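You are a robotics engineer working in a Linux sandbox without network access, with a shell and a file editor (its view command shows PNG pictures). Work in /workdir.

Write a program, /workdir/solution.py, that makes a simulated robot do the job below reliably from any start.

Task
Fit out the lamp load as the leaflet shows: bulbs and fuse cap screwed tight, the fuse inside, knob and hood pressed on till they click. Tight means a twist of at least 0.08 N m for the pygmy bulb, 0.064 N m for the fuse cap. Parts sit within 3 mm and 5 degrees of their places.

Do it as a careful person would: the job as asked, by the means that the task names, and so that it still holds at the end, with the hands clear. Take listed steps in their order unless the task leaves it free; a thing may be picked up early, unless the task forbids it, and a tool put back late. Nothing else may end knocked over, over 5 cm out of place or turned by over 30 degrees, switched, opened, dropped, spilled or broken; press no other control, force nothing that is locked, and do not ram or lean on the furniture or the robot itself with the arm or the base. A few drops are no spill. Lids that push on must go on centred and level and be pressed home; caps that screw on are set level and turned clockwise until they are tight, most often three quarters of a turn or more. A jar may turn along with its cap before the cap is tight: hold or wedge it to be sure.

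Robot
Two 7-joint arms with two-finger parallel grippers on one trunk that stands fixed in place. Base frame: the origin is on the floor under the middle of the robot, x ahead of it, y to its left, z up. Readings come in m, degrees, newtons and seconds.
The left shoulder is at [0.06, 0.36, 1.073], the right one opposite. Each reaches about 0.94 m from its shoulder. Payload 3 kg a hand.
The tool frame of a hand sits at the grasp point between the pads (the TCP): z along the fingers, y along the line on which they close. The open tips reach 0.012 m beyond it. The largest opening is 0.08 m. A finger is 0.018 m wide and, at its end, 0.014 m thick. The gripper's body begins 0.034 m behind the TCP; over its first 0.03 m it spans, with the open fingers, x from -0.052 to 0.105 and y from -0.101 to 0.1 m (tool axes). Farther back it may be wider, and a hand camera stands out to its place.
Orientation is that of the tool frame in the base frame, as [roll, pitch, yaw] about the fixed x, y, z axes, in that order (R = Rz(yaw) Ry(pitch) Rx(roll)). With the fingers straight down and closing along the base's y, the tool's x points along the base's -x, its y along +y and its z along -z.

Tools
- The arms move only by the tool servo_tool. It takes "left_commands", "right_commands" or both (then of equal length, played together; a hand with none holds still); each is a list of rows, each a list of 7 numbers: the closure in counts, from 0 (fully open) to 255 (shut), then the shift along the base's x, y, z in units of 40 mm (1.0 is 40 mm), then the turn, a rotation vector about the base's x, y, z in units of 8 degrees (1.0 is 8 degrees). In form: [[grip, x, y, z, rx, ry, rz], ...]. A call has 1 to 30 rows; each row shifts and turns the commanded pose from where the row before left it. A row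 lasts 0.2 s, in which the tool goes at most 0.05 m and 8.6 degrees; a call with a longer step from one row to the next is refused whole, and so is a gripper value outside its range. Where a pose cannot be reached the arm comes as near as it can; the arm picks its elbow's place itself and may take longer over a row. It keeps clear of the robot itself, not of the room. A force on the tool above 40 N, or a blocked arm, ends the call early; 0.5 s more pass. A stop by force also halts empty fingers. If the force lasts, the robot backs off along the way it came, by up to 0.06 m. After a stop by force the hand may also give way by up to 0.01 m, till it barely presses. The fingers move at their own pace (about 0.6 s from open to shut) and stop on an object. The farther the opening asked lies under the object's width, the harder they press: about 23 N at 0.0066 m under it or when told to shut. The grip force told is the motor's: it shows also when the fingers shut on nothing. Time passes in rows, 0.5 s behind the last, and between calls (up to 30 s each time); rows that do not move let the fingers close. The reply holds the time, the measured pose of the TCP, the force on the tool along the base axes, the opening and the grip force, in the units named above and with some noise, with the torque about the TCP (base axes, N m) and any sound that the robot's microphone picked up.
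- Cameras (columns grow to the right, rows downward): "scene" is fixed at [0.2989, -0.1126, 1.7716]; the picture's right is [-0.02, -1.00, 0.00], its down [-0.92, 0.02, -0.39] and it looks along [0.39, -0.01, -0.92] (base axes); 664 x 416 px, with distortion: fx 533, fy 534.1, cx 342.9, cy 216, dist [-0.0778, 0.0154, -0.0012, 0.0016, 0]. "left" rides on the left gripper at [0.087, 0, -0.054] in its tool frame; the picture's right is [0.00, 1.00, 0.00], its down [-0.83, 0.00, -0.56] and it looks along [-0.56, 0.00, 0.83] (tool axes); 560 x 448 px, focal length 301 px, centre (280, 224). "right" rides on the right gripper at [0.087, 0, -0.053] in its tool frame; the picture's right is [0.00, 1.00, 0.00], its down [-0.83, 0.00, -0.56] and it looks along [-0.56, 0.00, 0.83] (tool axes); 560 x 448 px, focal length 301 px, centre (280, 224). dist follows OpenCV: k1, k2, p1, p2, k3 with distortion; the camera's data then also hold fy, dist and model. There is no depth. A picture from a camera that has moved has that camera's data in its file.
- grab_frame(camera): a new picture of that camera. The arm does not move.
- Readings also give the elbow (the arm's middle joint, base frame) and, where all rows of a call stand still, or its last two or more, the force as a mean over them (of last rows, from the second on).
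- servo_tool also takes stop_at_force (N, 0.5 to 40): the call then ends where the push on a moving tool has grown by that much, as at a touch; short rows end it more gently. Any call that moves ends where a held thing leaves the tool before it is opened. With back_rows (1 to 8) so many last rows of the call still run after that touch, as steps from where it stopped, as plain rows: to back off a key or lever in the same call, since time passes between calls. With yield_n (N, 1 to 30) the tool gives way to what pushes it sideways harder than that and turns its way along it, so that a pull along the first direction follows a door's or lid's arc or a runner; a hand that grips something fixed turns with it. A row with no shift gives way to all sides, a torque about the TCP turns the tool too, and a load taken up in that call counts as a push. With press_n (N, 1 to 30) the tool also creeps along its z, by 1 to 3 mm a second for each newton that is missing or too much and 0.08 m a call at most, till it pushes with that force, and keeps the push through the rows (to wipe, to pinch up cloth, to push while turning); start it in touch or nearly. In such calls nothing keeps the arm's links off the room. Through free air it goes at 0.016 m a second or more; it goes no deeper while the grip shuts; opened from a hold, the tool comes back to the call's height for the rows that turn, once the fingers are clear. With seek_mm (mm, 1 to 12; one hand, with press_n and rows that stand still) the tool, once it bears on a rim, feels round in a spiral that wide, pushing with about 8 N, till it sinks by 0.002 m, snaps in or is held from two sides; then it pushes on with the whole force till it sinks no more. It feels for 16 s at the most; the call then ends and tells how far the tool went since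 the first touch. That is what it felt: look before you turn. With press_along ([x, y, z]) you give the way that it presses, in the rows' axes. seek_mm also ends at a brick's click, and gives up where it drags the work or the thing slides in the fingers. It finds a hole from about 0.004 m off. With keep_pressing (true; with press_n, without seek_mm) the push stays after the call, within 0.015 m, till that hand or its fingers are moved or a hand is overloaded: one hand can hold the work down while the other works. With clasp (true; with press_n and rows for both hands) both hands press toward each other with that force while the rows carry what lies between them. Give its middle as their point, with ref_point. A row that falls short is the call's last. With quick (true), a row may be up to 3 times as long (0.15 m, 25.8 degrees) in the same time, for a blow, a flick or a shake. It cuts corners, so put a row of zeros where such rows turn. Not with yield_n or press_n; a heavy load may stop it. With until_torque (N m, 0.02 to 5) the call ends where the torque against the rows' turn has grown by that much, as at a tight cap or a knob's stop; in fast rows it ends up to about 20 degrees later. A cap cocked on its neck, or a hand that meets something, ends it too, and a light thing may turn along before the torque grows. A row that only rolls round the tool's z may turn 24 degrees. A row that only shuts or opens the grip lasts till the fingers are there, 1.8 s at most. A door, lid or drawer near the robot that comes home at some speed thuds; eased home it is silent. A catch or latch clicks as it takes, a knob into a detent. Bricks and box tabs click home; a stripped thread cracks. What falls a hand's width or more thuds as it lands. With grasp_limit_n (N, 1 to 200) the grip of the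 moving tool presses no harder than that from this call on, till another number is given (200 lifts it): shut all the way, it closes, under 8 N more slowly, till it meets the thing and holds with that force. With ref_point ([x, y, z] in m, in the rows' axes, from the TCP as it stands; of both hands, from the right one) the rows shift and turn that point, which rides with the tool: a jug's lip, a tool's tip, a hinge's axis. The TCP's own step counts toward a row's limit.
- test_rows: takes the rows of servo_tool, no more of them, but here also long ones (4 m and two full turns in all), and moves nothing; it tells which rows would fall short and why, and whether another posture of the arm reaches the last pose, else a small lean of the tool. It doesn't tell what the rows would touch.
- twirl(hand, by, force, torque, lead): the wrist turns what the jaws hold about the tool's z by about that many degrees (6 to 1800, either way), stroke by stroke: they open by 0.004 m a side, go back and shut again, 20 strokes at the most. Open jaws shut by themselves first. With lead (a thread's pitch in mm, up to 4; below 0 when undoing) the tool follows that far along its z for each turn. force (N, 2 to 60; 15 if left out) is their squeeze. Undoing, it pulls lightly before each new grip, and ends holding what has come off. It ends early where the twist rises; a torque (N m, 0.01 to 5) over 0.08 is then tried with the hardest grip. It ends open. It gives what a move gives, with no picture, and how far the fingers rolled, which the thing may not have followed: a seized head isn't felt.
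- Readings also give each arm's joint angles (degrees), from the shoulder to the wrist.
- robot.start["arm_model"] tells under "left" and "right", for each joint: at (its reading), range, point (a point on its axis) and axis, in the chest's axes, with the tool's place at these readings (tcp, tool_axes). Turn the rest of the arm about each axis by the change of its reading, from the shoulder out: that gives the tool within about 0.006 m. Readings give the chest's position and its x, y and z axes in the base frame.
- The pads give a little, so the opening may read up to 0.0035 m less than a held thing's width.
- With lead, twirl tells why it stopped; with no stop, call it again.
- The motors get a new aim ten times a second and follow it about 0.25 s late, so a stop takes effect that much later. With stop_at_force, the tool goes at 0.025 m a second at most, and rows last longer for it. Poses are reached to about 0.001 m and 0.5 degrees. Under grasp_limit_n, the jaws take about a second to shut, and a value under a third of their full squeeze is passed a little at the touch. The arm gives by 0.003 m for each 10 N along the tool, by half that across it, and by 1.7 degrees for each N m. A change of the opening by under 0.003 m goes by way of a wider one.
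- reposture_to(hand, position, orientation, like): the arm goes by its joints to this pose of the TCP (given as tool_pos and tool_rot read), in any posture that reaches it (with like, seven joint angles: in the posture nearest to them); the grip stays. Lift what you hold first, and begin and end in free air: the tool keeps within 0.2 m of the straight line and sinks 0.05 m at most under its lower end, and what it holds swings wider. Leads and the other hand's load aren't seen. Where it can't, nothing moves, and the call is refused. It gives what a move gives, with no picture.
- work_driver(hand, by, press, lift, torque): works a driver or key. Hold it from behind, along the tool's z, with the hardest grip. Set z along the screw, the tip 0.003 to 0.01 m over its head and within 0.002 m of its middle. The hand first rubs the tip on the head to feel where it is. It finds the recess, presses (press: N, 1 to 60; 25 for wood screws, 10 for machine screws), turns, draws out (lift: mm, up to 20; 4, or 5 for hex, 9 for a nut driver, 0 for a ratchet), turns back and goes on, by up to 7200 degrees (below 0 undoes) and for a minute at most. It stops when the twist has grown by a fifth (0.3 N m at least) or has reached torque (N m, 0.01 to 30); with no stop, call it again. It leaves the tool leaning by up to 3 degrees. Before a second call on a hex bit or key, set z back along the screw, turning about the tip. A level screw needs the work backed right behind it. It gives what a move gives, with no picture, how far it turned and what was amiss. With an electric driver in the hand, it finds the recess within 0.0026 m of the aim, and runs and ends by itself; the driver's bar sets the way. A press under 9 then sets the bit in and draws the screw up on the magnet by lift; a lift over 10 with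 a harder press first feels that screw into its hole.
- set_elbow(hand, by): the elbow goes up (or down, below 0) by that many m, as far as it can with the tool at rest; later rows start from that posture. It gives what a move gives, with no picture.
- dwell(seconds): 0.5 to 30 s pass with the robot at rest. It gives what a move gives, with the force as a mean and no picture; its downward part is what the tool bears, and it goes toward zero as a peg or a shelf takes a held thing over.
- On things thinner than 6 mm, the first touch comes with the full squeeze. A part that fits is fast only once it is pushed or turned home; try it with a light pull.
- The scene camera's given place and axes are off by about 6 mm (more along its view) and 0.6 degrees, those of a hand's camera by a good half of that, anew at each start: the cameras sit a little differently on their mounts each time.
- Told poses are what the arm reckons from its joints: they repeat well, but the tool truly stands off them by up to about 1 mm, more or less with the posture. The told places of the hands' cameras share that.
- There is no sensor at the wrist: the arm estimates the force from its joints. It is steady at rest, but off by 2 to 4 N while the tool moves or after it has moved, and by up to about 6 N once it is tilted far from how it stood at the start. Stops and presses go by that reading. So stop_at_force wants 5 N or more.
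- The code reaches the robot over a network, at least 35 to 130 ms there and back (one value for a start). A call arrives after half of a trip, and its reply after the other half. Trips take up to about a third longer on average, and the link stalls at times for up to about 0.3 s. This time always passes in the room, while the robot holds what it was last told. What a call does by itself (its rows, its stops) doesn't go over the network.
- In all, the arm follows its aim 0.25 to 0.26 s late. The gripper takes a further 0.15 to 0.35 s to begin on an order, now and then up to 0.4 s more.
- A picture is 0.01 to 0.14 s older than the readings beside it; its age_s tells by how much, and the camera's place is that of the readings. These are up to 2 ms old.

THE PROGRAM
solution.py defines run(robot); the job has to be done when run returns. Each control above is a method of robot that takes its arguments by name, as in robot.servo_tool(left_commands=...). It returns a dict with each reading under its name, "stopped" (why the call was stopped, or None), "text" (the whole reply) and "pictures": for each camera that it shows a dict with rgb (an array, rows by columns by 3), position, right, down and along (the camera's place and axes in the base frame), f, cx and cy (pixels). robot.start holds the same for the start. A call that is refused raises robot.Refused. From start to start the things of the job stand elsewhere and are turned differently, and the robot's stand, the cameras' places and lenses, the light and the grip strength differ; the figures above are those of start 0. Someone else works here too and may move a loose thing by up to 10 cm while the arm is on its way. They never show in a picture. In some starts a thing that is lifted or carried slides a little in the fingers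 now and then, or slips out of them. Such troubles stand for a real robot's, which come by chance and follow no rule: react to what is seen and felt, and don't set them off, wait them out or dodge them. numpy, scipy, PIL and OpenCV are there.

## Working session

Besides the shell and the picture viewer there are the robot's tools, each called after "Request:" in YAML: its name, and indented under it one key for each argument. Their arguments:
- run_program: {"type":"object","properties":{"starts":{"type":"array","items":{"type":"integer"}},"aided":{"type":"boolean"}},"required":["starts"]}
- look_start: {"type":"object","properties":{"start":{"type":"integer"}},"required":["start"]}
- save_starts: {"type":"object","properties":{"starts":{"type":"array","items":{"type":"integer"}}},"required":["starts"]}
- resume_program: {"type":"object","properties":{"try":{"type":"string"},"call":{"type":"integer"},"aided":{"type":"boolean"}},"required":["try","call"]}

Start 0 reads:
t: 0.0
left_tool_pos: [0.5115, 0.2805, 1.0754]
left_tool_rot: [180.0, 0.0, -180.0]
left_contact_force: [0.0, 0.0, 0.0]
left_moment: [0.0, 0.0, 0.0]
left_grip_width: 0.0799
left_grasp_force: 0.1
left_joint angles: [4.2, -15.5, 5.5, 134.9, 1.7, 60.5, 8.7]
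left_elbow: [0.054, 0.353, 1.3992]
right_tool_pos: [0.5289, -0.2057, 1.0391]
right_tool_rot: [180.0, 0.0, -180.0]
right_contact_force: [0.0, 0.0, 0.0]
right_moment: [0.0, 0.0, 0.0]
right_grip_width: 0.0799
right_grasp_force: 0.0
right_joint angles: [12.4, -7.1, 5.7, 131.7, 0.8, 55.4, 17.6]
right_elbow: [0.1, -0.3429, 1.3969]
chest position: [0.0, -0.0001, 1.0729]
chest axes: [[1.0, -0.0002, 0.0], [0.0002, 1.0, 0.0], [0.0, 0.0, 1.0]]
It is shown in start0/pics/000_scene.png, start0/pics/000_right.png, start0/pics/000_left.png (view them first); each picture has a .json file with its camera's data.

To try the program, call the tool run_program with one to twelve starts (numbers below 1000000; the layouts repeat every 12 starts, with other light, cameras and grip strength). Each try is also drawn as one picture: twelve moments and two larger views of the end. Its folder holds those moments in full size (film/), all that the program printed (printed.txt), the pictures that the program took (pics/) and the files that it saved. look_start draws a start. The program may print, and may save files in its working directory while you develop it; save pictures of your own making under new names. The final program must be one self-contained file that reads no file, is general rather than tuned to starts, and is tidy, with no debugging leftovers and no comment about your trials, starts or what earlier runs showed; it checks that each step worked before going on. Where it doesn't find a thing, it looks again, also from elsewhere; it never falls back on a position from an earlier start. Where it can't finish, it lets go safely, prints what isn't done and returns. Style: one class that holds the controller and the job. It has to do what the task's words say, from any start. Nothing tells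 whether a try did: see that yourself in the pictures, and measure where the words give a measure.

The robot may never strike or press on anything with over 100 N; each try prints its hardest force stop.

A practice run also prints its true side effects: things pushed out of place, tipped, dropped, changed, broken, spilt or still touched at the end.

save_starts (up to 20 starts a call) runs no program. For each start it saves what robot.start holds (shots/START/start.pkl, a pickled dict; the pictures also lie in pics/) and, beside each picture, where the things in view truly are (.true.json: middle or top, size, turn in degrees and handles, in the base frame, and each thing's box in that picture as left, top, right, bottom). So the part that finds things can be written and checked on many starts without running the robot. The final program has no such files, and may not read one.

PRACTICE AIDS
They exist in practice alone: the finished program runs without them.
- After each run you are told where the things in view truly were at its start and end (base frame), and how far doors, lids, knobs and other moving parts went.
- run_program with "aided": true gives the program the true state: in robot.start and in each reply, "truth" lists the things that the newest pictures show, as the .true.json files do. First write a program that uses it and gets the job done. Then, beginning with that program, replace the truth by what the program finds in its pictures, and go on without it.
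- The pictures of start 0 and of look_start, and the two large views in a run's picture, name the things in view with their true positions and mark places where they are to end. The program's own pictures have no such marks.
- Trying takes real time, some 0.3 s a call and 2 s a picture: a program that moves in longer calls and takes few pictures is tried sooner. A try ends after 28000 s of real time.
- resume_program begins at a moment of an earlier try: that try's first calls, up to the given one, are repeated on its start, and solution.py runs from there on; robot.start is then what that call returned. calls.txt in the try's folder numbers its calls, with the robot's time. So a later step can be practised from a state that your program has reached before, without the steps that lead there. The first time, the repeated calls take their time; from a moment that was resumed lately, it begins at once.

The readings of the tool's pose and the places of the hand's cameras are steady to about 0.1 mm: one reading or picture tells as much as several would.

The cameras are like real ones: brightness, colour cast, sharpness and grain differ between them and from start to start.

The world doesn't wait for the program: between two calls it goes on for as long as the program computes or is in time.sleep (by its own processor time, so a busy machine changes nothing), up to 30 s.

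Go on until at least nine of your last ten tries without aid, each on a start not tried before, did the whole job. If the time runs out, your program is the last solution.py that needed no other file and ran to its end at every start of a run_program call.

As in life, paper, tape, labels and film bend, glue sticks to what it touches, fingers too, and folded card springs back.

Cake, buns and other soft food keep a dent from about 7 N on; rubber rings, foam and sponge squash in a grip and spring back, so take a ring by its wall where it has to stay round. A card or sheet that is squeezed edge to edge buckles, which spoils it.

```bash
cd /workdir; ls -laR . | head -50; cat start0/pics/*.json; nproc; free -g; python3 -c "import cv2, scipy, numpy; print(cv2.__version__, scipy.__version__, numpy.__version__)"; pip list 2>/dev/null
```

```text
.:
total 16
drwxr-xr-x  4 agent agent 4096 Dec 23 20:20 .
drwxr-xr-x 22 root  root  4096 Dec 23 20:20 ..
drwxr-xr-x  2 agent agent 4096 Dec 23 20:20 pics
drwxr-xr-x  3 agent agent 4096 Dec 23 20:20 start0

./pics:
total 8
drwxr-xr-x 2 agent agent 4096 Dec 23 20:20 .
drwxr-xr-x 4 agent agent 4096 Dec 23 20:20 ..

./start0:
total 12
drwxr-xr-x 3 agent agent 4096 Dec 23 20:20 .
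drwxr-xr-x 4 agent agent 4096 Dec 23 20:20 ..
drwxr-xr-x 2 agent agent 4096 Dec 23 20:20 pics

./start0/pics:
total 1120
drwxr-xr-x 2 agent agent   4096 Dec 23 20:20 .
drwxr-xr-x 3 agent agent   4096 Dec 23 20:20 ..
-rw-r--r-- 1 agent agent    197 Jan  1  1970 000_left.json
-rw-r--r-- 1 agent agent 331489 Jan  1  1970 000_left.png
-rw-r--r-- 1 agent agent    197 Jan  1  1970 000_right.json
-rw-r--r-- 1 agent agent 370107 Jan  1  1970 000_right.png
-rw-r--r-- 1 agent agent    277 Jan  1  1970 000_scene.json
-rw-r--r-- 1 agent agent 420959 Jan  1  1970 000_scene.png
{"position": [0.4253, 0.2808, 1.1284], "right": [-0.0015, 1.0, -0.0012], "down": [0.8271, 0.0018, 0.5619], "along": [0.5619, -0.0001, -0.8272], "f": 301.1, "cx": 280.0, "cy": 224.0, "age_s": 0.029}{"position": [0.4408, -0.2054, 1.0934], "right": [-0.0007, 1.0, -0.0014], "down": [0.8274, 0.0014, 0.5618], "along": [0.5618, -0.0007, -0.8274], "f": 301.1, "cx": 280.0, "cy": 224.0, "age_s": 0.04}{"position": [0.2989, -0.1126, 1.7716], "right": [-0.0219, -0.9998, 0.0], "down": [-0.9197, 0.0202, -0.3922], "along": [0.3921, -0.0086, -0.9199], "f": 533.0, "cx": 342.9, "cy": 216.0, "fy": 534.1, "dist": [-0.0778, 0.0154, -0.0012, 0.0016, 0], "model": "radial", "age_s": 0.1}2
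               total        used        free      shared  buff/cache   available
Mem:               3           0           3           0           0           3
Swap:              0           0           0
4.12.0 1.16.1 2.3.5
```

View /workdir/start0/pics/000_scene.png

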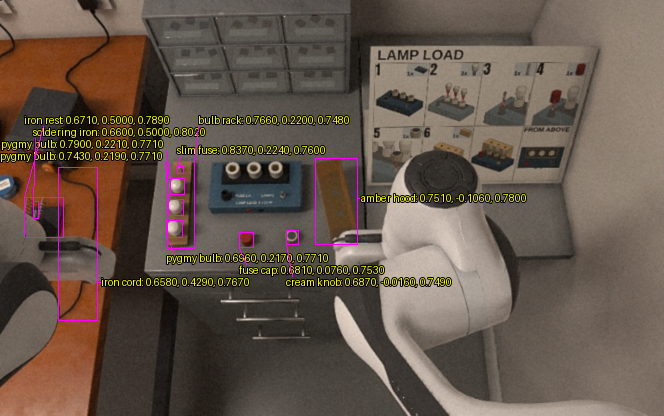

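View /workdir/start0/pics/000_right.png

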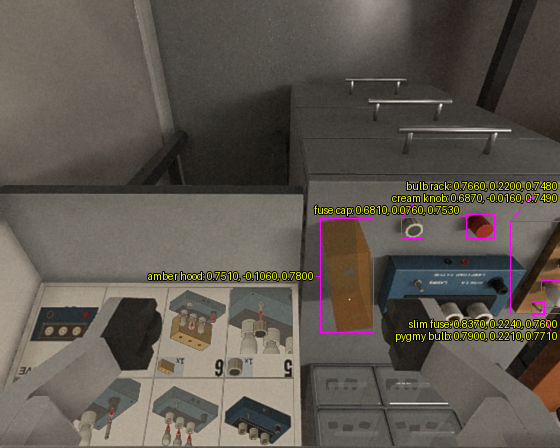

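View /workdir/start0/pics/000_left.png

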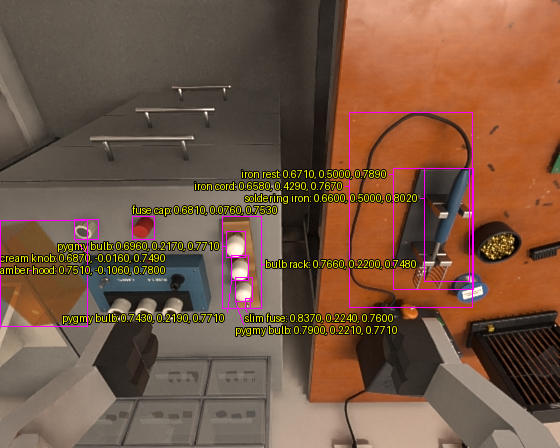

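Request:
save_starts:
  starts: [0,1,2,3,4,5,6,7,8,9,10,11,12,13,14,15,16,17,18,19]

```text
shots/0: start.pkl, pics/000_scene.true.json, pics/000_right.true.json, pics/000_left.true.json
shots/1: start.pkl, pics/000_scene.true.json, pics/000_right.true.json, pics/000_left.true.json
shots/2: start.pkl, pics/000_scene.true.json, pics/000_right.true.json, pics/000_left.true.json
shots/3: start.pkl, pics/000_scene.true.json, pics/000_right.true.json, pics/000_left.true.json
shots/4: start.pkl, pics/000_scene.true.json, pics/000_right.true.json, pics/000_left.true.json
shots/5: start.pkl, pics/000_scene.true.json, pics/000_right.true.json, pics/000_left.true.json
shots/6: start.pkl, pics/000_scene.true.json, pics/000_right.true.json, pics/000_left.true.json
shots/7: start.pkl, pics/000_scene.true.json, pics/000_right.true.json, pics/000_left.true.json
shots/8: start.pkl, pics/000_scene.true.json, pics/000_right.true.json, pics/000_left.true.json
shots/9: start.pkl, pics/000_scene.true.json, pics/000_right.true.json, pics/000_left.true.json
shots/10: start.pkl, pics/000_scene.true.json, pics/000_right.true.json, pics/000_left.true.json
shots/11: start.pkl, pics/000_scene.true.json, pics/000_right.true.json, pics/000_left.true.json
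shots/12: start.pkl, pics/000_scene.true.json, pics/000_right.true.json, pics/000_left.true.json
shots/13: start.pkl, pics/000_scene.true.json, pics/000_right.true.json, pics/000_left.true.json
shots/14: start.pkl, pics/000_scene.true.json, pics/000_right.true.json, pics/000_left.true.json
shots/15: start.pkl, pics/000_scene.true.json, pics/000_right.true.json, pics/000_left.true.json
shots/16: start.pkl, pics/000_scene.true.json, pics/000_right.true.json, pics/000_left.true.json
shots/17: start.pkl, pics/000_scene.true.json, pics/000_right.true.json, pics/000_left.true.json
shots/18: start.pkl, pics/000_scene.true.json, pics/000_right.true.json, pics/000_left.true.json
shots/19: start.pkl, pics/000_scene.true.json, pics/000_right.true.json, pics/000_left.true.json
```

```bash
cd /workdir; ls shots/0 shots/0/pics; cat shots/0/pics/000_scene.true.json; echo; python3 -c "
import pickle
d=pickle.load(open('shots/0/start.pkl','rb'))
for k,v in d.items():
    if k=='pictures':
        for c,p in v.items(): print(c,{a:(b if a!='rgb' else b.shape) for a,b in p.items()})
    else: print(k,':',v)
"
python3 -c "
import cv2,numpy as np
ims=[cv2.imread(f'shots/{i}/pics/000_scene.png') for i in range(12)]
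print([i.shape for i in ims])
for k in range(2):
    rows=[np.hstack(ims[k*6+r*2:k*6+r*2+2]) for r in range(3)]
    cv2.imwrite(f'/tmp/m{k}.png',np.vstack(rows))
"
```

```text
shots/0:
pics
start.pkl

shots/0/pics:
000_left.json
000_left.png
000_left.true.json
000_right.json
000_right.png
000_right.true.json
000_scene.json
000_scene.png
000_scene.true.json
{"time_s": 0.0, "things": [{"name": "slim fuse", "centre": [0.837, 0.224, 0.76], "size": [0.006, 0.006, 0.032], "yaw": -88.0, "tilt": 0, "foot_top_z": [0.744, 0.776], "box": [177, 166, 183, 173]}, {"name": "pygmy bulb", "centre": [0.696, 0.217, 0.771], "size": [0.026, 0.025, 0.054], "yaw": -88.0, "tilt": 0, "foot_top_z": [0.744, 0.798], "box": [166, 220, 182, 237]}, {"name": "pygmy bulb", "centre": [0.743, 0.219, 0.771], "size": [0.026, 0.025, 0.054], "yaw": -88.0, "tilt": 0, "foot_top_z": [0.744, 0.798], "box": [168, 199, 183, 215]}, {"name": "pygmy bulb", "centre": [0.79, 0.221, 0.771], "size": [0.026, 0.025, 0.054], "yaw": -88.0, "tilt": 0, "foot_top_z": [0.744, 0.798], "box": [170, 178, 184, 194]}, {"name": "fuse cap", "centre": [0.681, 0.076, 0.753], "size": [0.024, 0.024, 0.027], "yaw": -95.0, "tilt": 0, "foot_top_z": [0.74, 0.767], "box": [239, 232, 253, 247]}, {"name": "cream knob", "centre": [0.687, -0.016, 0.749], "size": [0.025, 0.025, 0.018], "yaw": -91.0, "tilt": 0, "foot_top_z": [0.74, 0.758], "box": [286, 230, 298, 244]}, {"name": "amber hood", "centre": [0.751, -0.106, 0.78], "size": [0.148, 0.053, 0.08], "yaw": 11.0, "tilt": 0, "foot_top_z": [0.74, 0.82], "box": [315, 158, 357, 244]}, {"name": "soldering iron", "centre": [0.66, 0.5, 0.802], "size": [0.18, 0.017, 0.017], "yaw": 0.0, "tilt": 0, "foot_top_z": [0.794, 0.811], "box": [33, 201, 38, 218]}, {"name": "iron cord", "centre": [0.658, 0.429, 0.767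], "corners": [[0.841, 0.471, 0.774], [0.532, 0.493, 0.782], [0.531, 0.421, 0.762], [0.794, 0.411, 0.762]], "top_z": 0.804, "box": [58, 167, 97, 320]}, {"name": "iron rest", "centre": [0.671, 0.5, 0.789], "size": [0.07, 0.171, 0.058], "yaw": -90.0, "tilt": 0, "foot_top_z": [0.76, 0.818], "box": [24, 197, 63, 237]}, {"name": "bulb rack", "centre": [0.766, 0.22, 0.748], "size": [0.04, 0.19, 0.016], "yaw": -88.0, "tilt": 0, "foot_top_z": [0.74, 0.756], "box": [167, 161, 194, 248]}]}
stopped : None
text : t: 0.0
left_tool_pos: [0.5115, 0.2805, 1.0754]
left_tool_rot: [180.0, 0.0, -180.0]
left_contact_force: [0.0, 0.0, 0.0]
left_moment: [0.0, 0.0, 0.0]
left_grip_width: 0.0799
left_grasp_force: 0.1
left_joint angles: [4.2, -15.5, 5.5, 134.9, 1.7, 60.5, 8.7]
left_elbow: [0.054, 0.353, 1.3992]
right_tool_pos: [0.5289, -0.2057, 1.0391]
right_tool_rot: [180.0, 0.0, -180.0]
right_contact_force: [0.0, 0.0, 0.0]
right_moment: [0.0, 0.0, 0.0]
right_grip_width: 0.0799
right_grasp_force: 0.0
right_joint angles: [12.4, -7.1, 5.7, 131.7, 0.8, 55.4, 17.6]
right_elbow: [0.1, -0.3429, 1.3969]
chest position: [0.0, -0.0001, 1.0729]
chest axes: [[1.0, -0.0002, 0.0], [0.0002, 1.0, 0.0], [0.0, 0.0, 1.0]]
t : 0.0
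left_tool_pos : [0.5115, 0.2805, 1.0754]
left_tool_rot : [180.0, 0.0, -180.0]
left_contact_force : [0.0, 0.0, 0.0]
left_moment : [0.0, 0.0, 0.0]
left_grip_width : 0.0799
left_grasp_force : 0.1
left_joint angles : [4.2, -15.5, 5.5, 134.9, 1.7, 60.5, 8.7]
left_elbow : [0.054, 0.353, 1.3992]
right_tool_pos : [0.5289, -0.2057, 1.0391]
right_tool_rot : [180.0, 0.0, -180.0]
right_contact_force : [0.0, 0.0, 0.0]
right_moment : [0.0, 0.0, 0.0]
right_grip_width : 0.0799
right_grasp_force : 0.0
right_joint angles : [12.4, -7.1, 5.7, 131.7, 0.8, 55.4, 17.6]
right_elbow : [0.1, -0.3429, 1.3969]
chest position : [0.0, -0.0001, 1.0729]
chest axes : [[1.0, -0.0002, 0.0], [0.0002, 1.0, 0.0], [0.0, 0.0, 1.0]]
scene {'position': array([ 0.2989, -0.1126,  1.7716]), 'right': array([-0.0219, -0.9998,  0.    ]), 'down': array([-0.9197,  0.0202, -0.3922]), 'along': array([ 0.3921, -0.0086, -0.9199]), 'f': 533.0, 'cx': 342.9, 'cy': 216.0, 'fy': 534.1, 'dist': array([-0.0778,  0.0154, -0.0012,  0.0016,  0.    ]), 'model': 'radial', 'age_s': 0.1, 'rgb': (416, 664, 3)}
right {'position': array([ 0.4408, -0.2054,  1.0934]), 'right': array([-7.0e-04,  1.0e+00, -1.4e-03]), 'down': array([0.8274, 0.0014, 0.5618]), 'along': array([ 5.618e-01, -7.000e-04, -8.274e-01]), 'f': 301.1, 'cx': 280.0, 'cy': 224.0, 'age_s': 0.04, 'rgb': (448, 560, 3)}
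left {'position': array([0.4253, 0.2808, 1.1284]), 'right': array([-0.0015,  1.    , -0.0012]), 'down': array([0.8271, 0.0018, 0.5619]), 'along': array([ 5.619e-01, -1.000e-04, -8.272e-01]), 'f': 301.1, 'cx': 280.0, 'cy': 224.0, 'age_s': 0.029, 'rgb': (448, 560, 3)}
arm_model : {'left': {'at': [4.22, -15.48, 5.45, 134.9, 1.67, 60.53, 8.66], 'range': [[-164.0, 164.0], [-99.0, 99.0], [-164.0, 164.0], [6.0, 174.0], [-164.0, 164.0], [-33.0, 179.0], [-209.0, 119.0]], 'point': [[0.06, 0.36, 0.0], [0.06, 0.36, 0.0], [-0.0241, 0.3662, 0.3045], [0.0543, 0.3526, 0.3265], [0.4245, 0.2938, 0.2093], [0.4245, 0.2938, 0.2093], [0.5115, 0.2806, 0.1023]], 'axis': [[0.0, 0.0, -1.0], [0.0735, 0.9973, 0.0], [0.2661, -0.0196, -0.9637], [0.1645, 0.9861, 0.0254], [-0.8607, 0.1309, 0.4921], [0.1504, 0.9886, -0.0001], [0.0002, 0.0001, 1.0]], 'slides': [False, False, False, False, False, False, False], 'tcp': [0.5115, 0.2806, 0.0023], 'tool_axes': [[-1.0, -0.0003, 0.0002], [-0.0003, 1.0, -0.0001], [-0.0002, -0.0001, -1.0]]}, 'right': {'at': [12.4, -7.1, 5.7, 131.71, 0.84, 55.38, 17.61], 'range': [[-164.0, 164.0], [-99.0, 99.0], [-164.0, 164.0], [6.0, 174.0], [-164.0, 164.0], [-33.0, 179.0], [-209.0, 119.0]], 'point': [[0.06, -0.36, 0.0], [0.06, -0.36, 0.0], [0.0219, -0.3684, 0.3136], [0.0997, -0.3429, 0.3237], [0.4452, -0.2322, 0.1733], [0.4452, -0.2322, 0.1733], [0.529, -0.2056, 0.0662]], 'axis': [[0.0, 0.0, 1.0], [-0.2147, 0.9767, 0.0], [-0.1207, -0.0265, 0.9923], [-0.31, 0.9507, -0.0123], [0.7843, 0.2484, -0.5685], [-0.3021, 0.9533, -0.0002], [-0.0004, -0.0004, -1.0]], 'slides': [False, False, False, False, False, False, False], 'tcp': [0.529, -0.2057, -0.0338], 'tool_axes': [[-1.0, 0.0006, 0.0004], [0.0006, 1.0, -0.0004], [-0.0004, -0.0004, -1.0]]}}
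[(416, 664, 3), (416, 664, 3), (416, 664, 3), (416, 664, 3), (416, 664, 3), (416, 664, 3), (416, 664, 3), (416, 664, 3), (416, 664, 3), (416, 664, 3), (416, 664, 3), (416, 664, 3)]
```

View /tmp/m0.png

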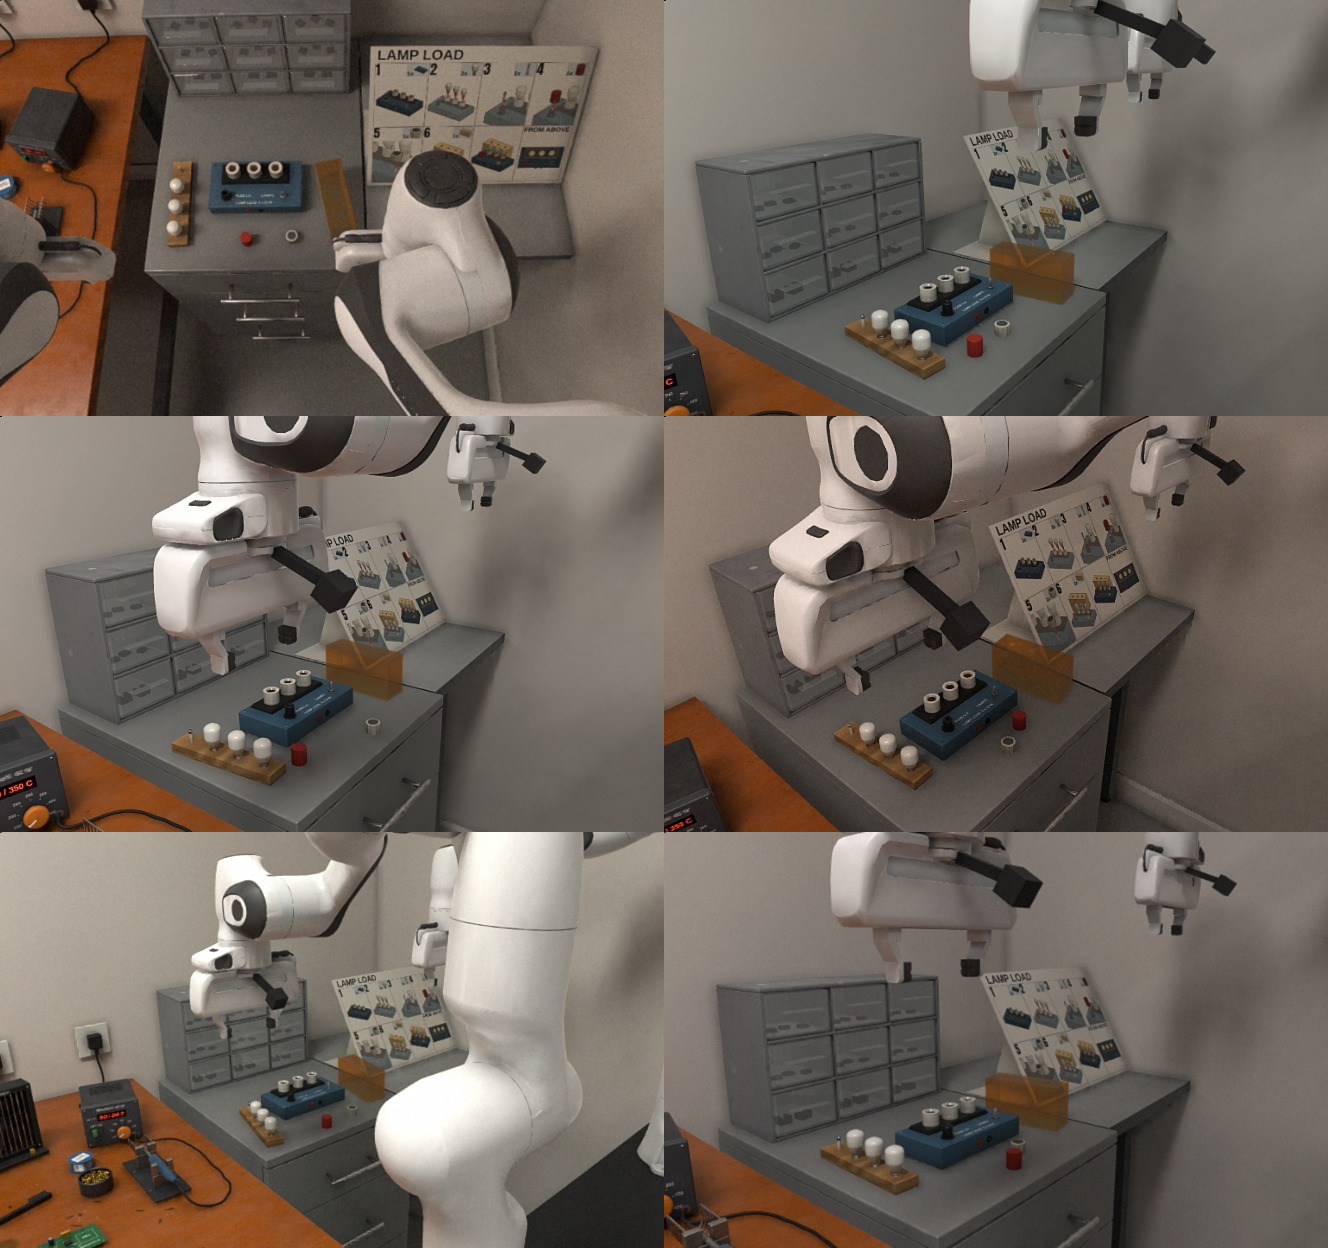

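View /tmp/m1.png

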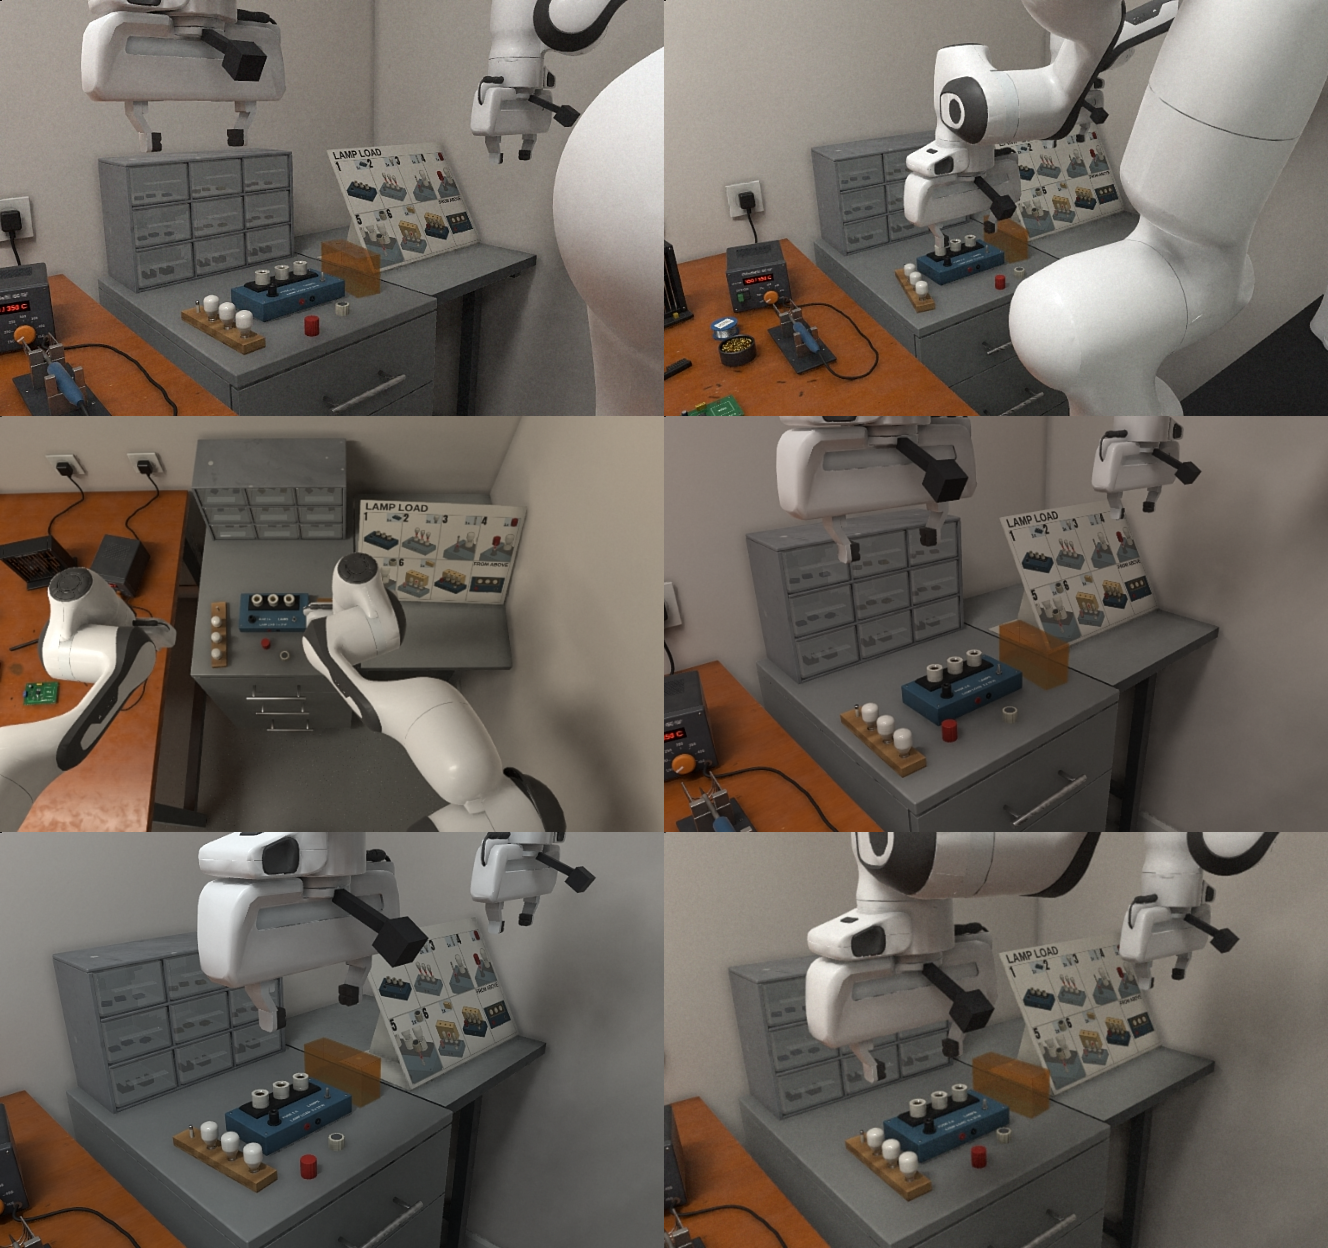

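```bash
cd /workdir; python3 -c "
import pickle,json
for i in range(20):
    d=pickle.load(open(f'shots/{i}/start.pkl','rb'))
    print('---',i,d['left_tool_pos'],d['left_tool_rot'],d['right_tool_pos'],d['right_tool_rot'],d['chest position'], d['pictures']['scene']['position'], d['pictures']['left']['f'],d['pictures']['right']['f'])
    seen={}
    for c in ['scene','left','right']:
        for t in json.load(open(f'shots/{i}/pics/000_{c}.true.json'))['things']:
            seen[(t['name'],tuple(t['centre']))]=t
    if i<13:
      for k,t in sorted(seen.items()):
        if 'iron' in t['name']: continue
        print('   ',t['name'],t['centre'],t.get('size'),t.get('yaw'),t.get('tilt'),t.get('foot_top_z'))
"

```

```text
--- 0 [0.5115, 0.2805, 1.0754] [180.0, 0.0, -180.0] [0.5289, -0.2057, 1.0391] [180.0, 0.0, -180.0] [0.0, -0.0001, 1.0729] [ 0.2989 -0.1126  1.7716] 301.1 301.1
    amber hood [0.751, -0.106, 0.78] [0.148, 0.053, 0.08] 11.0 0 [0.74, 0.82]
    bulb rack [0.766, 0.22, 0.748] [0.04, 0.19, 0.016] -88.0 0 [0.74, 0.756]
    cream knob [0.687, -0.016, 0.749] [0.025, 0.025, 0.018] -91.0 0 [0.74, 0.758]
    fuse cap [0.681, 0.076, 0.753] [0.024, 0.024, 0.027] -95.0 0 [0.74, 0.767]
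    pygmy bulb [0.696, 0.217, 0.771] [0.026, 0.025, 0.054] -88.0 0 [0.744, 0.798]
    pygmy bulb [0.743, 0.219, 0.771] [0.026, 0.025, 0.054] -88.0 0 [0.744, 0.798]
    pygmy bulb [0.79, 0.221, 0.771] [0.026, 0.025, 0.054] -88.0 0 [0.744, 0.798]
    slim fuse [0.837, 0.224, 0.76] [0.006, 0.006, 0.032] -88.0 0 [0.744, 0.776]
--- 1 [0.48, 0.2946, 1.1018] [-179.8, 0.1, -179.9] [0.5857, -0.2081, 1.0997] [180.0, 0.0, -180.0] [0.0001, -0.0001, 1.0731] [0.2684 0.6904 1.1532] 301.1 301.1
    amber hood [0.741, -0.094, 0.78] [0.148, 0.053, 0.08] 5.0 0 [0.74, 0.82]
    cream knob [0.697, 0.068, 0.749] [0.025, 0.025, 0.018] -98.0 0 [0.74, 0.758]
    fuse cap [0.697, 0.14, 0.753] [0.024, 0.024, 0.027] -66.0 0 [0.74, 0.767]
    leaflet [0.899, -0.383, 0.873] [0.42, 0.193, 0.265] -90.0 0 [0.74, 1.005]
    pygmy bulb [0.736, 0.211, 0.771] [0.026, 0.025, 0.054] -97.0 0 [0.744, 0.798]
    pygmy bulb [0.782, 0.205, 0.771] [0.026, 0.025, 0.054] -97.0 0 [0.744, 0.798]
    pygmy bulb [0.829, 0.2, 0.771] [0.026, 0.025, 0.054] -97.0 0 [0.744, 0.798]
    slim fuse [0.876, 0.194, 0.76] [0.006, 0.006, 0.032] -97.0 0 [0.744, 0.776]
--- 2 [0.6025, 0.3515, 1.0036] [-180.0, 0.0, 180.0] [0.5946, -0.2058, 1.0999] [179.9, 0.0, 179.8] [0.0001, -0.0002, 1.0729] [0.2647 0.7103 1.1837] 301.1 301.1
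    amber hood [0.77, -0.112, 0.78] [0.148, 0.053, 0.08] -3.0 0 [0.74, 0.82]
    brass wool [0.7, 0.6, 0.783] None None None None
    brass wool pot [0.7, 0.6, 0.775] [0.06, 0.058, 0.03] -90.0 0 [0.76, 0.79]
    bulb rack [0.797, 0.233, 0.748] [0.04, 0.19, 0.016] -84.0 0 [0.74, 0.756]
    cream knob [0.661, 0.031, 0.749] [0.025, 0.025, 0.018] -114.0 0 [0.74, 0.758]
    fuse cap [0.706, 0.172, 0.753] [0.024, 0.024, 0.027] -79.0 0 [0.74, 0.767]
    pygmy bulb [0.728, 0.226, 0.771] [0.026, 0.025, 0.054] -84.0 0 [0.744, 0.798]
    pygmy bulb [0.774, 0.23, 0.771] [0.026, 0.025, 0.054] -84.0 0 [0.744, 0.798]
    pygmy bulb [0.821, 0.235, 0.771] [0.026, 0.025, 0.054] -84.0 0 [0.744, 0.798]
    slim fuse [0.868, 0.239, 0.76] [0.006, 0.006, 0.032] -84.0 0 [0.744, 0.776]
    solder reel [0.8, 0.6, 0.771] [0.048, 0.048, 0.022] -65.0 0 [0.76, 0.782]
    soldering station [0.92, 0.5, 0.807] [0.115, 0.14, 0.095] -102.0 0 [0.76, 0.855]
    temperature dial [0.836, 0.499, 0.79] None None None None
--- 3 [0.6111, 0.3096, 1.0815] [-180.0, 0.1, -179.9] [0.5972, -0.2319, 1.0968] [-179.9, -0.1, -179.9] [-0.0001, -0.0001, 1.0731] [0.2614 0.5616 1.3539] 301.1 301.1
    amber hood [0.762, -0.101, 0.78] [0.148, 0.053, 0.08] 6.0 0 [0.74, 0.82]
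    brass wool [0.7, 0.6, 0.783] None None None None
    brass wool pot [0.7, 0.6, 0.775] [0.06, 0.058, 0.03] -90.0 0 [0.76, 0.79]
    bulb rack [0.831, 0.211, 0.748] [0.04, 0.19, 0.016] -86.0 0 [0.74, 0.756]
    cream knob [0.683, 0.064, 0.749] [0.025, 0.025, 0.018] -86.0 0 [0.74, 0.758]
    fuse cap [0.705, 0.007, 0.753] [0.024, 0.024, 0.027] -110.0 0 [0.74, 0.767]
    lamp load case [0.795, 0.06, 0.772] [0.19, 0.105, 0.065] -90.0 0 [0.74, 0.805]
    leaflet [0.867, -0.382, 0.873] [0.42, 0.193, 0.265] -91.0 0 [0.74, 1.005]
    pygmy bulb [0.761, 0.205, 0.771] [0.026, 0.025, 0.054] -86.0 0 [0.744, 0.798]
    pygmy bulb [0.808, 0.209, 0.771] [0.026, 0.025, 0.054] -86.0 0 [0.744, 0.798]
    pygmy bulb [0.855, 0.212, 0.771] [0.026, 0.025, 0.054] -86.0 0 [0.744, 0.798]
    slim fuse [0.902, 0.216, 0.76] [0.006, 0.006, 0.032] -86.0 0 [0.744, 0.776]
    temperature dial [0.836, 0.499, 0.79] None None None None
--- 4 [0.5789, 0.3286, 1.0468] [-179.9, 0.1, -179.7] [0.5374, -0.1605, 1.0749] [-180.0, 0.0, -180.0] [-0.0001, 0.0001, 1.0732] [-0.2237  0.7884  1.3107] 301.1 301.1
    amber hood [0.762, -0.106, 0.78] [0.148, 0.053, 0.08] -9.0 0 [0.74, 0.82]
    brass wool [0.7, 0.6, 0.783] None None None None
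    brass wool pot [0.7, 0.6, 0.775] [0.06, 0.058, 0.03] -90.0 0 [0.76, 0.79]
    bulb rack [0.752, 0.216, 0.748] [0.04, 0.19, 0.016] -102.0 0 [0.74, 0.756]
    cream knob [0.671, 0.003, 0.749] [0.025, 0.025, 0.018] -82.0 0 [0.74, 0.758]
    fuse cap [0.659, 0.093, 0.753] [0.024, 0.024, 0.027] -112.0 0 [0.74, 0.767]
    pygmy bulb [0.683, 0.23, 0.771] [0.026, 0.025, 0.054] -102.0 0 [0.744, 0.798]
    pygmy bulb [0.729, 0.221, 0.771] [0.026, 0.025, 0.054] -102.0 0 [0.744, 0.798]
    pygmy bulb [0.775, 0.211, 0.771] [0.026, 0.025, 0.054] -102.0 0 [0.744, 0.798]
    slim fuse [0.821, 0.202, 0.76] [0.006, 0.006, 0.032] -102.0 0 [0.744, 0.776]
    solder reel [0.8, 0.6, 0.771] [0.048, 0.048, 0.022] -65.0 0 [0.76, 0.782]
    soldering station switch [0.855, 0.553, 0.798] None None None None
    temperature dial [0.836, 0.499, 0.79] None None None None
--- 5 [0.5759, 0.316, 1.0487] [180.0, 0.0, 179.9] [0.5754, -0.227, 1.0963] [180.0, 0.1, -179.9] [0.0, -0.0001, 1.073] [0.2088 0.6724 1.0738] 301.1 301.1
    amber hood [0.781, -0.106, 0.78] [0.148, 0.053, 0.08] 9.0 0 [0.74, 0.82]
    brass wool [0.7, 0.6, 0.783] None None None None
    brass wool pot [0.7, 0.6, 0.775] [0.06, 0.058, 0.03] -90.0 0 [0.76, 0.79]
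    bulb rack [0.831, 0.224, 0.748] [0.04, 0.19, 0.016] -92.0 0 [0.74, 0.756]
    cream knob [0.701, 0.025, 0.749] [0.025, 0.025, 0.018] -88.0 0 [0.74, 0.758]
    fuse cap [0.671, 0.075, 0.753] [0.024, 0.024, 0.027] -86.0 0 [0.74, 0.767]
    lamp load case [0.795, 0.06, 0.772] [0.19, 0.105, 0.065] -90.0 0 [0.74, 0.805]
    pygmy bulb [0.761, 0.226, 0.771] [0.026, 0.025, 0.054] -92.0 0 [0.744, 0.798]
    pygmy bulb [0.808, 0.225, 0.771] [0.026, 0.025, 0.054] -92.0 0 [0.744, 0.798]
    pygmy bulb [0.855, 0.223, 0.771] [0.026, 0.025, 0.054] -92.0 0 [0.744, 0.798]
    slim fuse [0.902, 0.221, 0.76] [0.006, 0.006, 0.032] -92.0 0 [0.744, 0.776]
    soldering station switch [0.855, 0.553, 0.798] None None None None
    temperature dial [0.836, 0.499, 0.79] None None None None
--- 6 [0.5114, 0.3787, 1.0726] [180.0, -0.1, -180.0] [0.4922, -0.1851, 1.0233] [-180.0, 0.1, 179.8] [-0.0002, -0.0002, 1.0729] [0.024  0.628  1.0957] 301.1 301.1
    amber hood [0.792, -0.093, 0.78] [0.148, 0.053, 0.08] -12.0 0 [0.74, 0.82]
    brass wool [0.7, 0.6, 0.783] None None None None
    brass wool pot [0.7, 0.6, 0.775] [0.06, 0.058, 0.03] -90.0 0 [0.76, 0.79]
    bulb rack [0.76, 0.227, 0.748] [0.04, 0.19, 0.016] -88.0 0 [0.74, 0.756]
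    cream knob [0.688, 0.022, 0.749] [0.025, 0.025, 0.018] -58.0 0 [0.74, 0.758]
    fuse cap [0.657, 0.118, 0.753] [0.024, 0.024, 0.027] -69.0 0 [0.74, 0.767]
    pygmy bulb [0.69, 0.224, 0.771] [0.026, 0.025, 0.054] -88.0 0 [0.744, 0.798]
    pygmy bulb [0.737, 0.226, 0.771] [0.026, 0.025, 0.054] -88.0 0 [0.744, 0.798]
    pygmy bulb [0.784, 0.228, 0.771] [0.026, 0.025, 0.054] -88.0 0 [0.744, 0.798]
    slim fuse [0.831, 0.23, 0.76] [0.006, 0.006, 0.032] -88.0 0 [0.744, 0.776]
    temperature dial [0.836, 0.499, 0.79] None None None None
--- 7 [0.4575, 0.273, 0.9942] [180.0, 0.1, 179.9] [0.6447, -0.1352, 1.0602] [179.9, 0.1, 179.8] [-0.0002, -0.0001, 1.0729] [-0.1918  0.7215  1.3118] 301.1 301.1
    amber hood [0.81, -0.09, 0.78] [0.148, 0.053, 0.08] -10.0 0 [0.74, 0.82]
    bulb rack [0.761, 0.213, 0.748] [0.04, 0.19, 0.016] -104.0 0 [0.74, 0.756]
    cream knob [0.674, -0.024, 0.749] [0.025, 0.025, 0.018] -115.0 0 [0.74, 0.758]
    fuse cap [0.657, 0.048, 0.753] [0.024, 0.024, 0.027] -72.0 0 [0.74, 0.767]
    lamp load case [0.795, 0.06, 0.772] [0.19, 0.105, 0.065] -90.0 0 [0.74, 0.805]
    leaflet [0.91, -0.381, 0.873] [0.42, 0.193, 0.265] -90.0 0 [0.74, 1.005]
    pygmy bulb [0.693, 0.23, 0.771] [0.026, 0.025, 0.054] -104.0 0 [0.744, 0.798]
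    pygmy bulb [0.739, 0.219, 0.771] [0.026, 0.025, 0.054] -104.0 0 [0.744, 0.798]
    pygmy bulb [0.784, 0.207, 0.771] [0.026, 0.025, 0.054] -104.0 0 [0.744, 0.798]
    slim fuse [0.83, 0.195, 0.76] [0.006, 0.006, 0.032] -104.0 0 [0.744, 0.776]
--- 8 [0.5713, 0.3041, 1.0991] [-180.0, 0.0, 180.0] [0.631, -0.1521, 1.0372] [180.0, 0.0, -180.0] [-0.0, 0.0, 1.073] [ 0.1899 -0.1211  2.1162] 301.1 301.1
    amber hood [0.737, -0.087, 0.78] [0.148, 0.053, 0.08] 0.0 0 [0.74, 0.82]
    bulb rack [0.735, 0.213, 0.748] [0.04, 0.19, 0.016] -85.0 0 [0.74, 0.756]
    cream knob [0.671, 0.028, 0.749] [0.025, 0.025, 0.018] -129.0 0 [0.74, 0.758]
    fuse cap [0.705, 0.081, 0.753] [0.024, 0.024, 0.027] -124.0 0 [0.74, 0.767]
    lamp load case [0.795, 0.06, 0.772] [0.19, 0.105, 0.065] -90.0 0 [0.74, 0.805]
    leaflet [0.931, -0.383, 0.873] [0.42, 0.193, 0.265] -92.0 0 [0.74, 1.005]
    pygmy bulb [0.666, 0.207, 0.771] [0.026, 0.025, 0.054] -85.0 0 [0.744, 0.798]
    pygmy bulb [0.713, 0.211, 0.771] [0.026, 0.025, 0.054] -85.0 0 [0.744, 0.798]
    pygmy bulb [0.759, 0.215, 0.771] [0.026, 0.025, 0.054] -85.0 0 [0.744, 0.798]
    slim fuse [0.806, 0.219, 0.76] [0.006, 0.006, 0.032] -85.0 0 [0.744, 0.776]
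--- 9 [0.5993, 0.2993, 1.0901] [180.0, 0.0, -180.0] [0.6549, -0.2084, 1.0591] [-180.0, 0.0, 179.9] [0.0001, 0.0, 1.073] [0.1385 0.5755 1.2086] 301.1 301.1
    amber hood [0.781, -0.099, 0.78] [0.148, 0.053, 0.08] -8.0 0 [0.74, 0.82]
    brass wool [0.7, 0.6, 0.783] None None None None
    bulb rack [0.77, 0.245, 0.748] [0.04, 0.19, 0.016] -92.0 0 [0.74, 0.756]
    cream knob [0.685, 0.052, 0.749] [0.025, 0.025, 0.018] -103.0 0 [0.74, 0.758]
    fuse cap [0.709, 0.158, 0.753] [0.024, 0.024, 0.027] -88.0 0 [0.74, 0.767]
    lamp load case [0.795, 0.06, 0.772] [0.19, 0.105, 0.065] -90.0 0 [0.74, 0.805]
    leaflet [0.902, -0.387, 0.873] [0.42, 0.193, 0.265] -90.0 0 [0.74, 1.005]
    pygmy bulb [0.7, 0.247, 0.771] [0.026, 0.025, 0.054] -92.0 0 [0.744, 0.798]
    pygmy bulb [0.747, 0.245, 0.771] [0.026, 0.025, 0.054] -92.0 0 [0.744, 0.798]
    pygmy bulb [0.794, 0.244, 0.771] [0.026, 0.025, 0.054] -92.0 0 [0.744, 0.798]
    slim fuse [0.841, 0.243, 0.76] [0.006, 0.006, 0.032] -92.0 0 [0.744, 0.776]
    temperature dial [0.836, 0.499, 0.79] None None None None
--- 10 [0.5221, 0.2578, 1.0556] [180.0, 0.0, 180.0] [0.5624, -0.1862, 1.0737] [-180.0, 0.0, 180.0] [-0.0, 0.0, 1.0731] [0.1958 0.5645 1.195 ] 301.1 301.1
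    amber hood [0.82, -0.088, 0.78] [0.148, 0.053, 0.08] -1.0 0 [0.74, 0.82]
    bulb rack [0.783, 0.207, 0.748] [0.04, 0.19, 0.016] -85.0 0 [0.74, 0.756]
    cream knob [0.689, 0.059, 0.749] [0.025, 0.025, 0.018] -55.0 0 [0.74, 0.758]
    fuse cap [0.667, 0.139, 0.753] [0.024, 0.024, 0.027] -90.0 0 [0.74, 0.767]
    lamp load case [0.795, 0.06, 0.772] [0.19, 0.105, 0.065] -90.0 0 [0.74, 0.805]
    leaflet [0.81, -0.384, 0.873] [0.42, 0.193, 0.265] -91.0 0 [0.74, 1.005]
    pygmy bulb [0.713, 0.2, 0.771] [0.026, 0.025, 0.054] -85.0 0 [0.744, 0.798]
    pygmy bulb [0.76, 0.204, 0.771] [0.026, 0.025, 0.054] -85.0 0 [0.744, 0.798]
    pygmy bulb [0.807, 0.209, 0.771] [0.026, 0.025, 0.054] -85.0 0 [0.744, 0.798]
    slim fuse [0.853, 0.213, 0.76] [0.006, 0.006, 0.032] -85.0 0 [0.744, 0.776]
--- 11 [0.5679, 0.261, 0.9958] [-180.0, 0.0, -180.0] [0.5658, -0.1996, 1.0087] [-180.0, 0.0, -180.0] [0.0001, 0.0001, 1.0731] [0.1373 0.5317 1.1827] 301.1 301.1
    amber hood [0.809, -0.099, 0.78] [0.148, 0.053, 0.08] 6.0 0 [0.74, 0.82]
    brass wool pot [0.7, 0.6, 0.775] [0.06, 0.058, 0.03] -90.0 0 [0.76, 0.79]
    bulb rack [0.772, 0.198, 0.748] [0.04, 0.19, 0.016] -91.0 0 [0.74, 0.756]
    cream knob [0.712, 0.008, 0.749] [0.025, 0.025, 0.018] -88.0 0 [0.74, 0.758]
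    fuse cap [0.684, 0.086, 0.753] [0.024, 0.024, 0.027] -103.0 0 [0.74, 0.767]
    lamp load case [0.795, 0.06, 0.772] [0.19, 0.105, 0.065] -90.0 0 [0.74, 0.805]
    leaflet [0.87, -0.384, 0.873] [0.42, 0.193, 0.265] -88.0 0 [0.74, 1.005]
    pygmy bulb [0.702, 0.199, 0.771] [0.026, 0.025, 0.054] -91.0 0 [0.744, 0.798]
    pygmy bulb [0.749, 0.198, 0.771] [0.026, 0.025, 0.054] -91.0 0 [0.744, 0.798]
    pygmy bulb [0.796, 0.197, 0.771] [0.026, 0.025, 0.054] -91.0 0 [0.744, 0.798]
    slim fuse [0.843, 0.196, 0.76] [0.006, 0.006, 0.032] -91.0 0 [0.744, 0.776]
--- 12 [0.5429, 0.2858, 1.0618] [-180.0, 0.0, -180.0] [0.567, -0.1713, 1.0093] [180.0, 0.0, -180.0] [0.0, 0.0, 1.0731] [-0.091   0.8176  1.345 ] 301.1 301.1
    amber hood [0.751, -0.106, 0.78] [0.148, 0.053, 0.08] 11.0 0 [0.74, 0.82]
    brass wool [0.7, 0.6, 0.783] None None None None
    bulb rack [0.766, 0.22, 0.748] [0.04, 0.19, 0.016] -88.0 0 [0.74, 0.756]
    cream knob [0.687, -0.016, 0.749] [0.025, 0.025, 0.018] -91.0 0 [0.74, 0.758]
    fuse cap [0.681, 0.076, 0.753] [0.024, 0.024, 0.027] -95.0 0 [0.74, 0.767]
    lamp load case [0.795, 0.06, 0.772] [0.19, 0.105, 0.065] -90.0 0 [0.74, 0.805]
    leaflet [0.899, -0.383, 0.873] [0.42, 0.193, 0.265] -90.0 0 [0.74, 1.005]
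    pygmy bulb [0.696, 0.217, 0.771] [0.026, 0.025, 0.054] -88.0 0 [0.744, 0.798]
    pygmy bulb [0.743, 0.219, 0.771] [0.026, 0.025, 0.054] -88.0 0 [0.744, 0.798]
    pygmy bulb [0.79, 0.221, 0.771] [0.026, 0.025, 0.054] -88.0 0 [0.744, 0.798]
    slim fuse [0.837, 0.224, 0.76] [0.006, 0.006, 0.032] -88.0 0 [0.744, 0.776]
--- 13 [0.4731, 0.3313, 1.071] [-180.0, 0.0, 179.9] [0.6342, -0.235, 1.0338] [-180.0, 0.0, 180.0] [0.0, 0.0001, 1.0728] [0.093  0.6259 1.0861] 301.1 301.1
--- 14 [0.5093, 0.376, 1.0606] [180.0, 0.0, -180.0] [0.5825, -0.1617, 1.0638] [-180.0, 0.1, 179.9] [0.0002, 0.0, 1.0729] [-0.0797  0.9542  1.1542] 301.1 301.1
--- 15 [0.5168, 0.2546, 1.0004] [180.0, -0.1, 180.0] [0.5414, -0.1301, 1.0274] [180.0, 0.0, -180.0] [0.0001, -0.0001, 1.0732] [-7.6600e-02 -1.0000e-03  1.5163e+00] 301.1 301.1
--- 16 [0.4756, 0.3027, 1.0514] [-180.0, 0.0, -180.0] [0.532, -0.126, 1.1018] [-179.9, 0.2, -179.7] [0.0, -0.0, 1.073] [0.3336 0.0087 1.8006] 301.1 301.1
--- 17 [0.3307, 0.681, 1.0352] [-180.0, 0.0, -180.0] [0.6, -0.1819, 1.0172] [180.0, 0.0, 179.9] [0.0, -0.0001, 1.0727] [-7.5500e-02  1.2000e-03  1.5185e+00] 301.1 301.1
--- 18 [0.4427, 0.3248, 1.0919] [-179.8, 0.1, -179.9] [0.6015, -0.2225, 1.0318] [-180.0, 0.0, 180.0] [0.0002, 0.0, 1.073] [ 0.3478 -0.0747  1.8252] 301.1 301.1
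--- 19 [0.4713, 0.2906, 1.0259] [180.0, 0.0, 180.0] [0.5765, -0.1322, 1.0927] [180.0, 0.0, -180.0] [-0.0001, -0.0002, 1.073] [-0.1284  0.8552  1.1258] 301.1 301.1
```

Request:
look_start:
  start: 1

```text
t: 0.0
left_tool_pos: [0.48, 0.2946, 1.1018]
left_tool_rot: [-179.8, 0.1, -179.9]
left_contact_force: [0.0, 0.0, 0.0]
left_moment: [0.0, 0.0, 0.0]
left_grip_width: 0.0799
left_grasp_force: 0.0
left_joint angles: [3.5, -22.8, 4.8, 137.8, 2.2, 64.9, 7.1]
left_elbow: [0.0129, 0.3559, 1.396]
right_tool_pos: [0.5857, -0.2081, 1.0997]
right_tool_rot: [180.0, 0.0, -180.0]
right_contact_force: [0.0, 0.0, 0.0]
right_moment: [0.0, 0.0, 0.0]
right_grip_width: 0.0799
right_grasp_force: 0.1
right_joint angles: [9.6, -1.3, 6.4, 115.7, 0.2, 65.6, 16.0]
right_elbow: [0.132, -0.3378, 1.3909]
chest position: [0.0001, -0.0001, 1.0731]
chest axes: [[1.0, -0.0002, 0.0], [0.0002, 1.0, 0.0], [0.0, 0.0, 1.0]]
pictures: runs/002_start1/pics/000_scene.png, runs/002_start1/pics/000_right.png, runs/002_start1/pics/000_left.png
```

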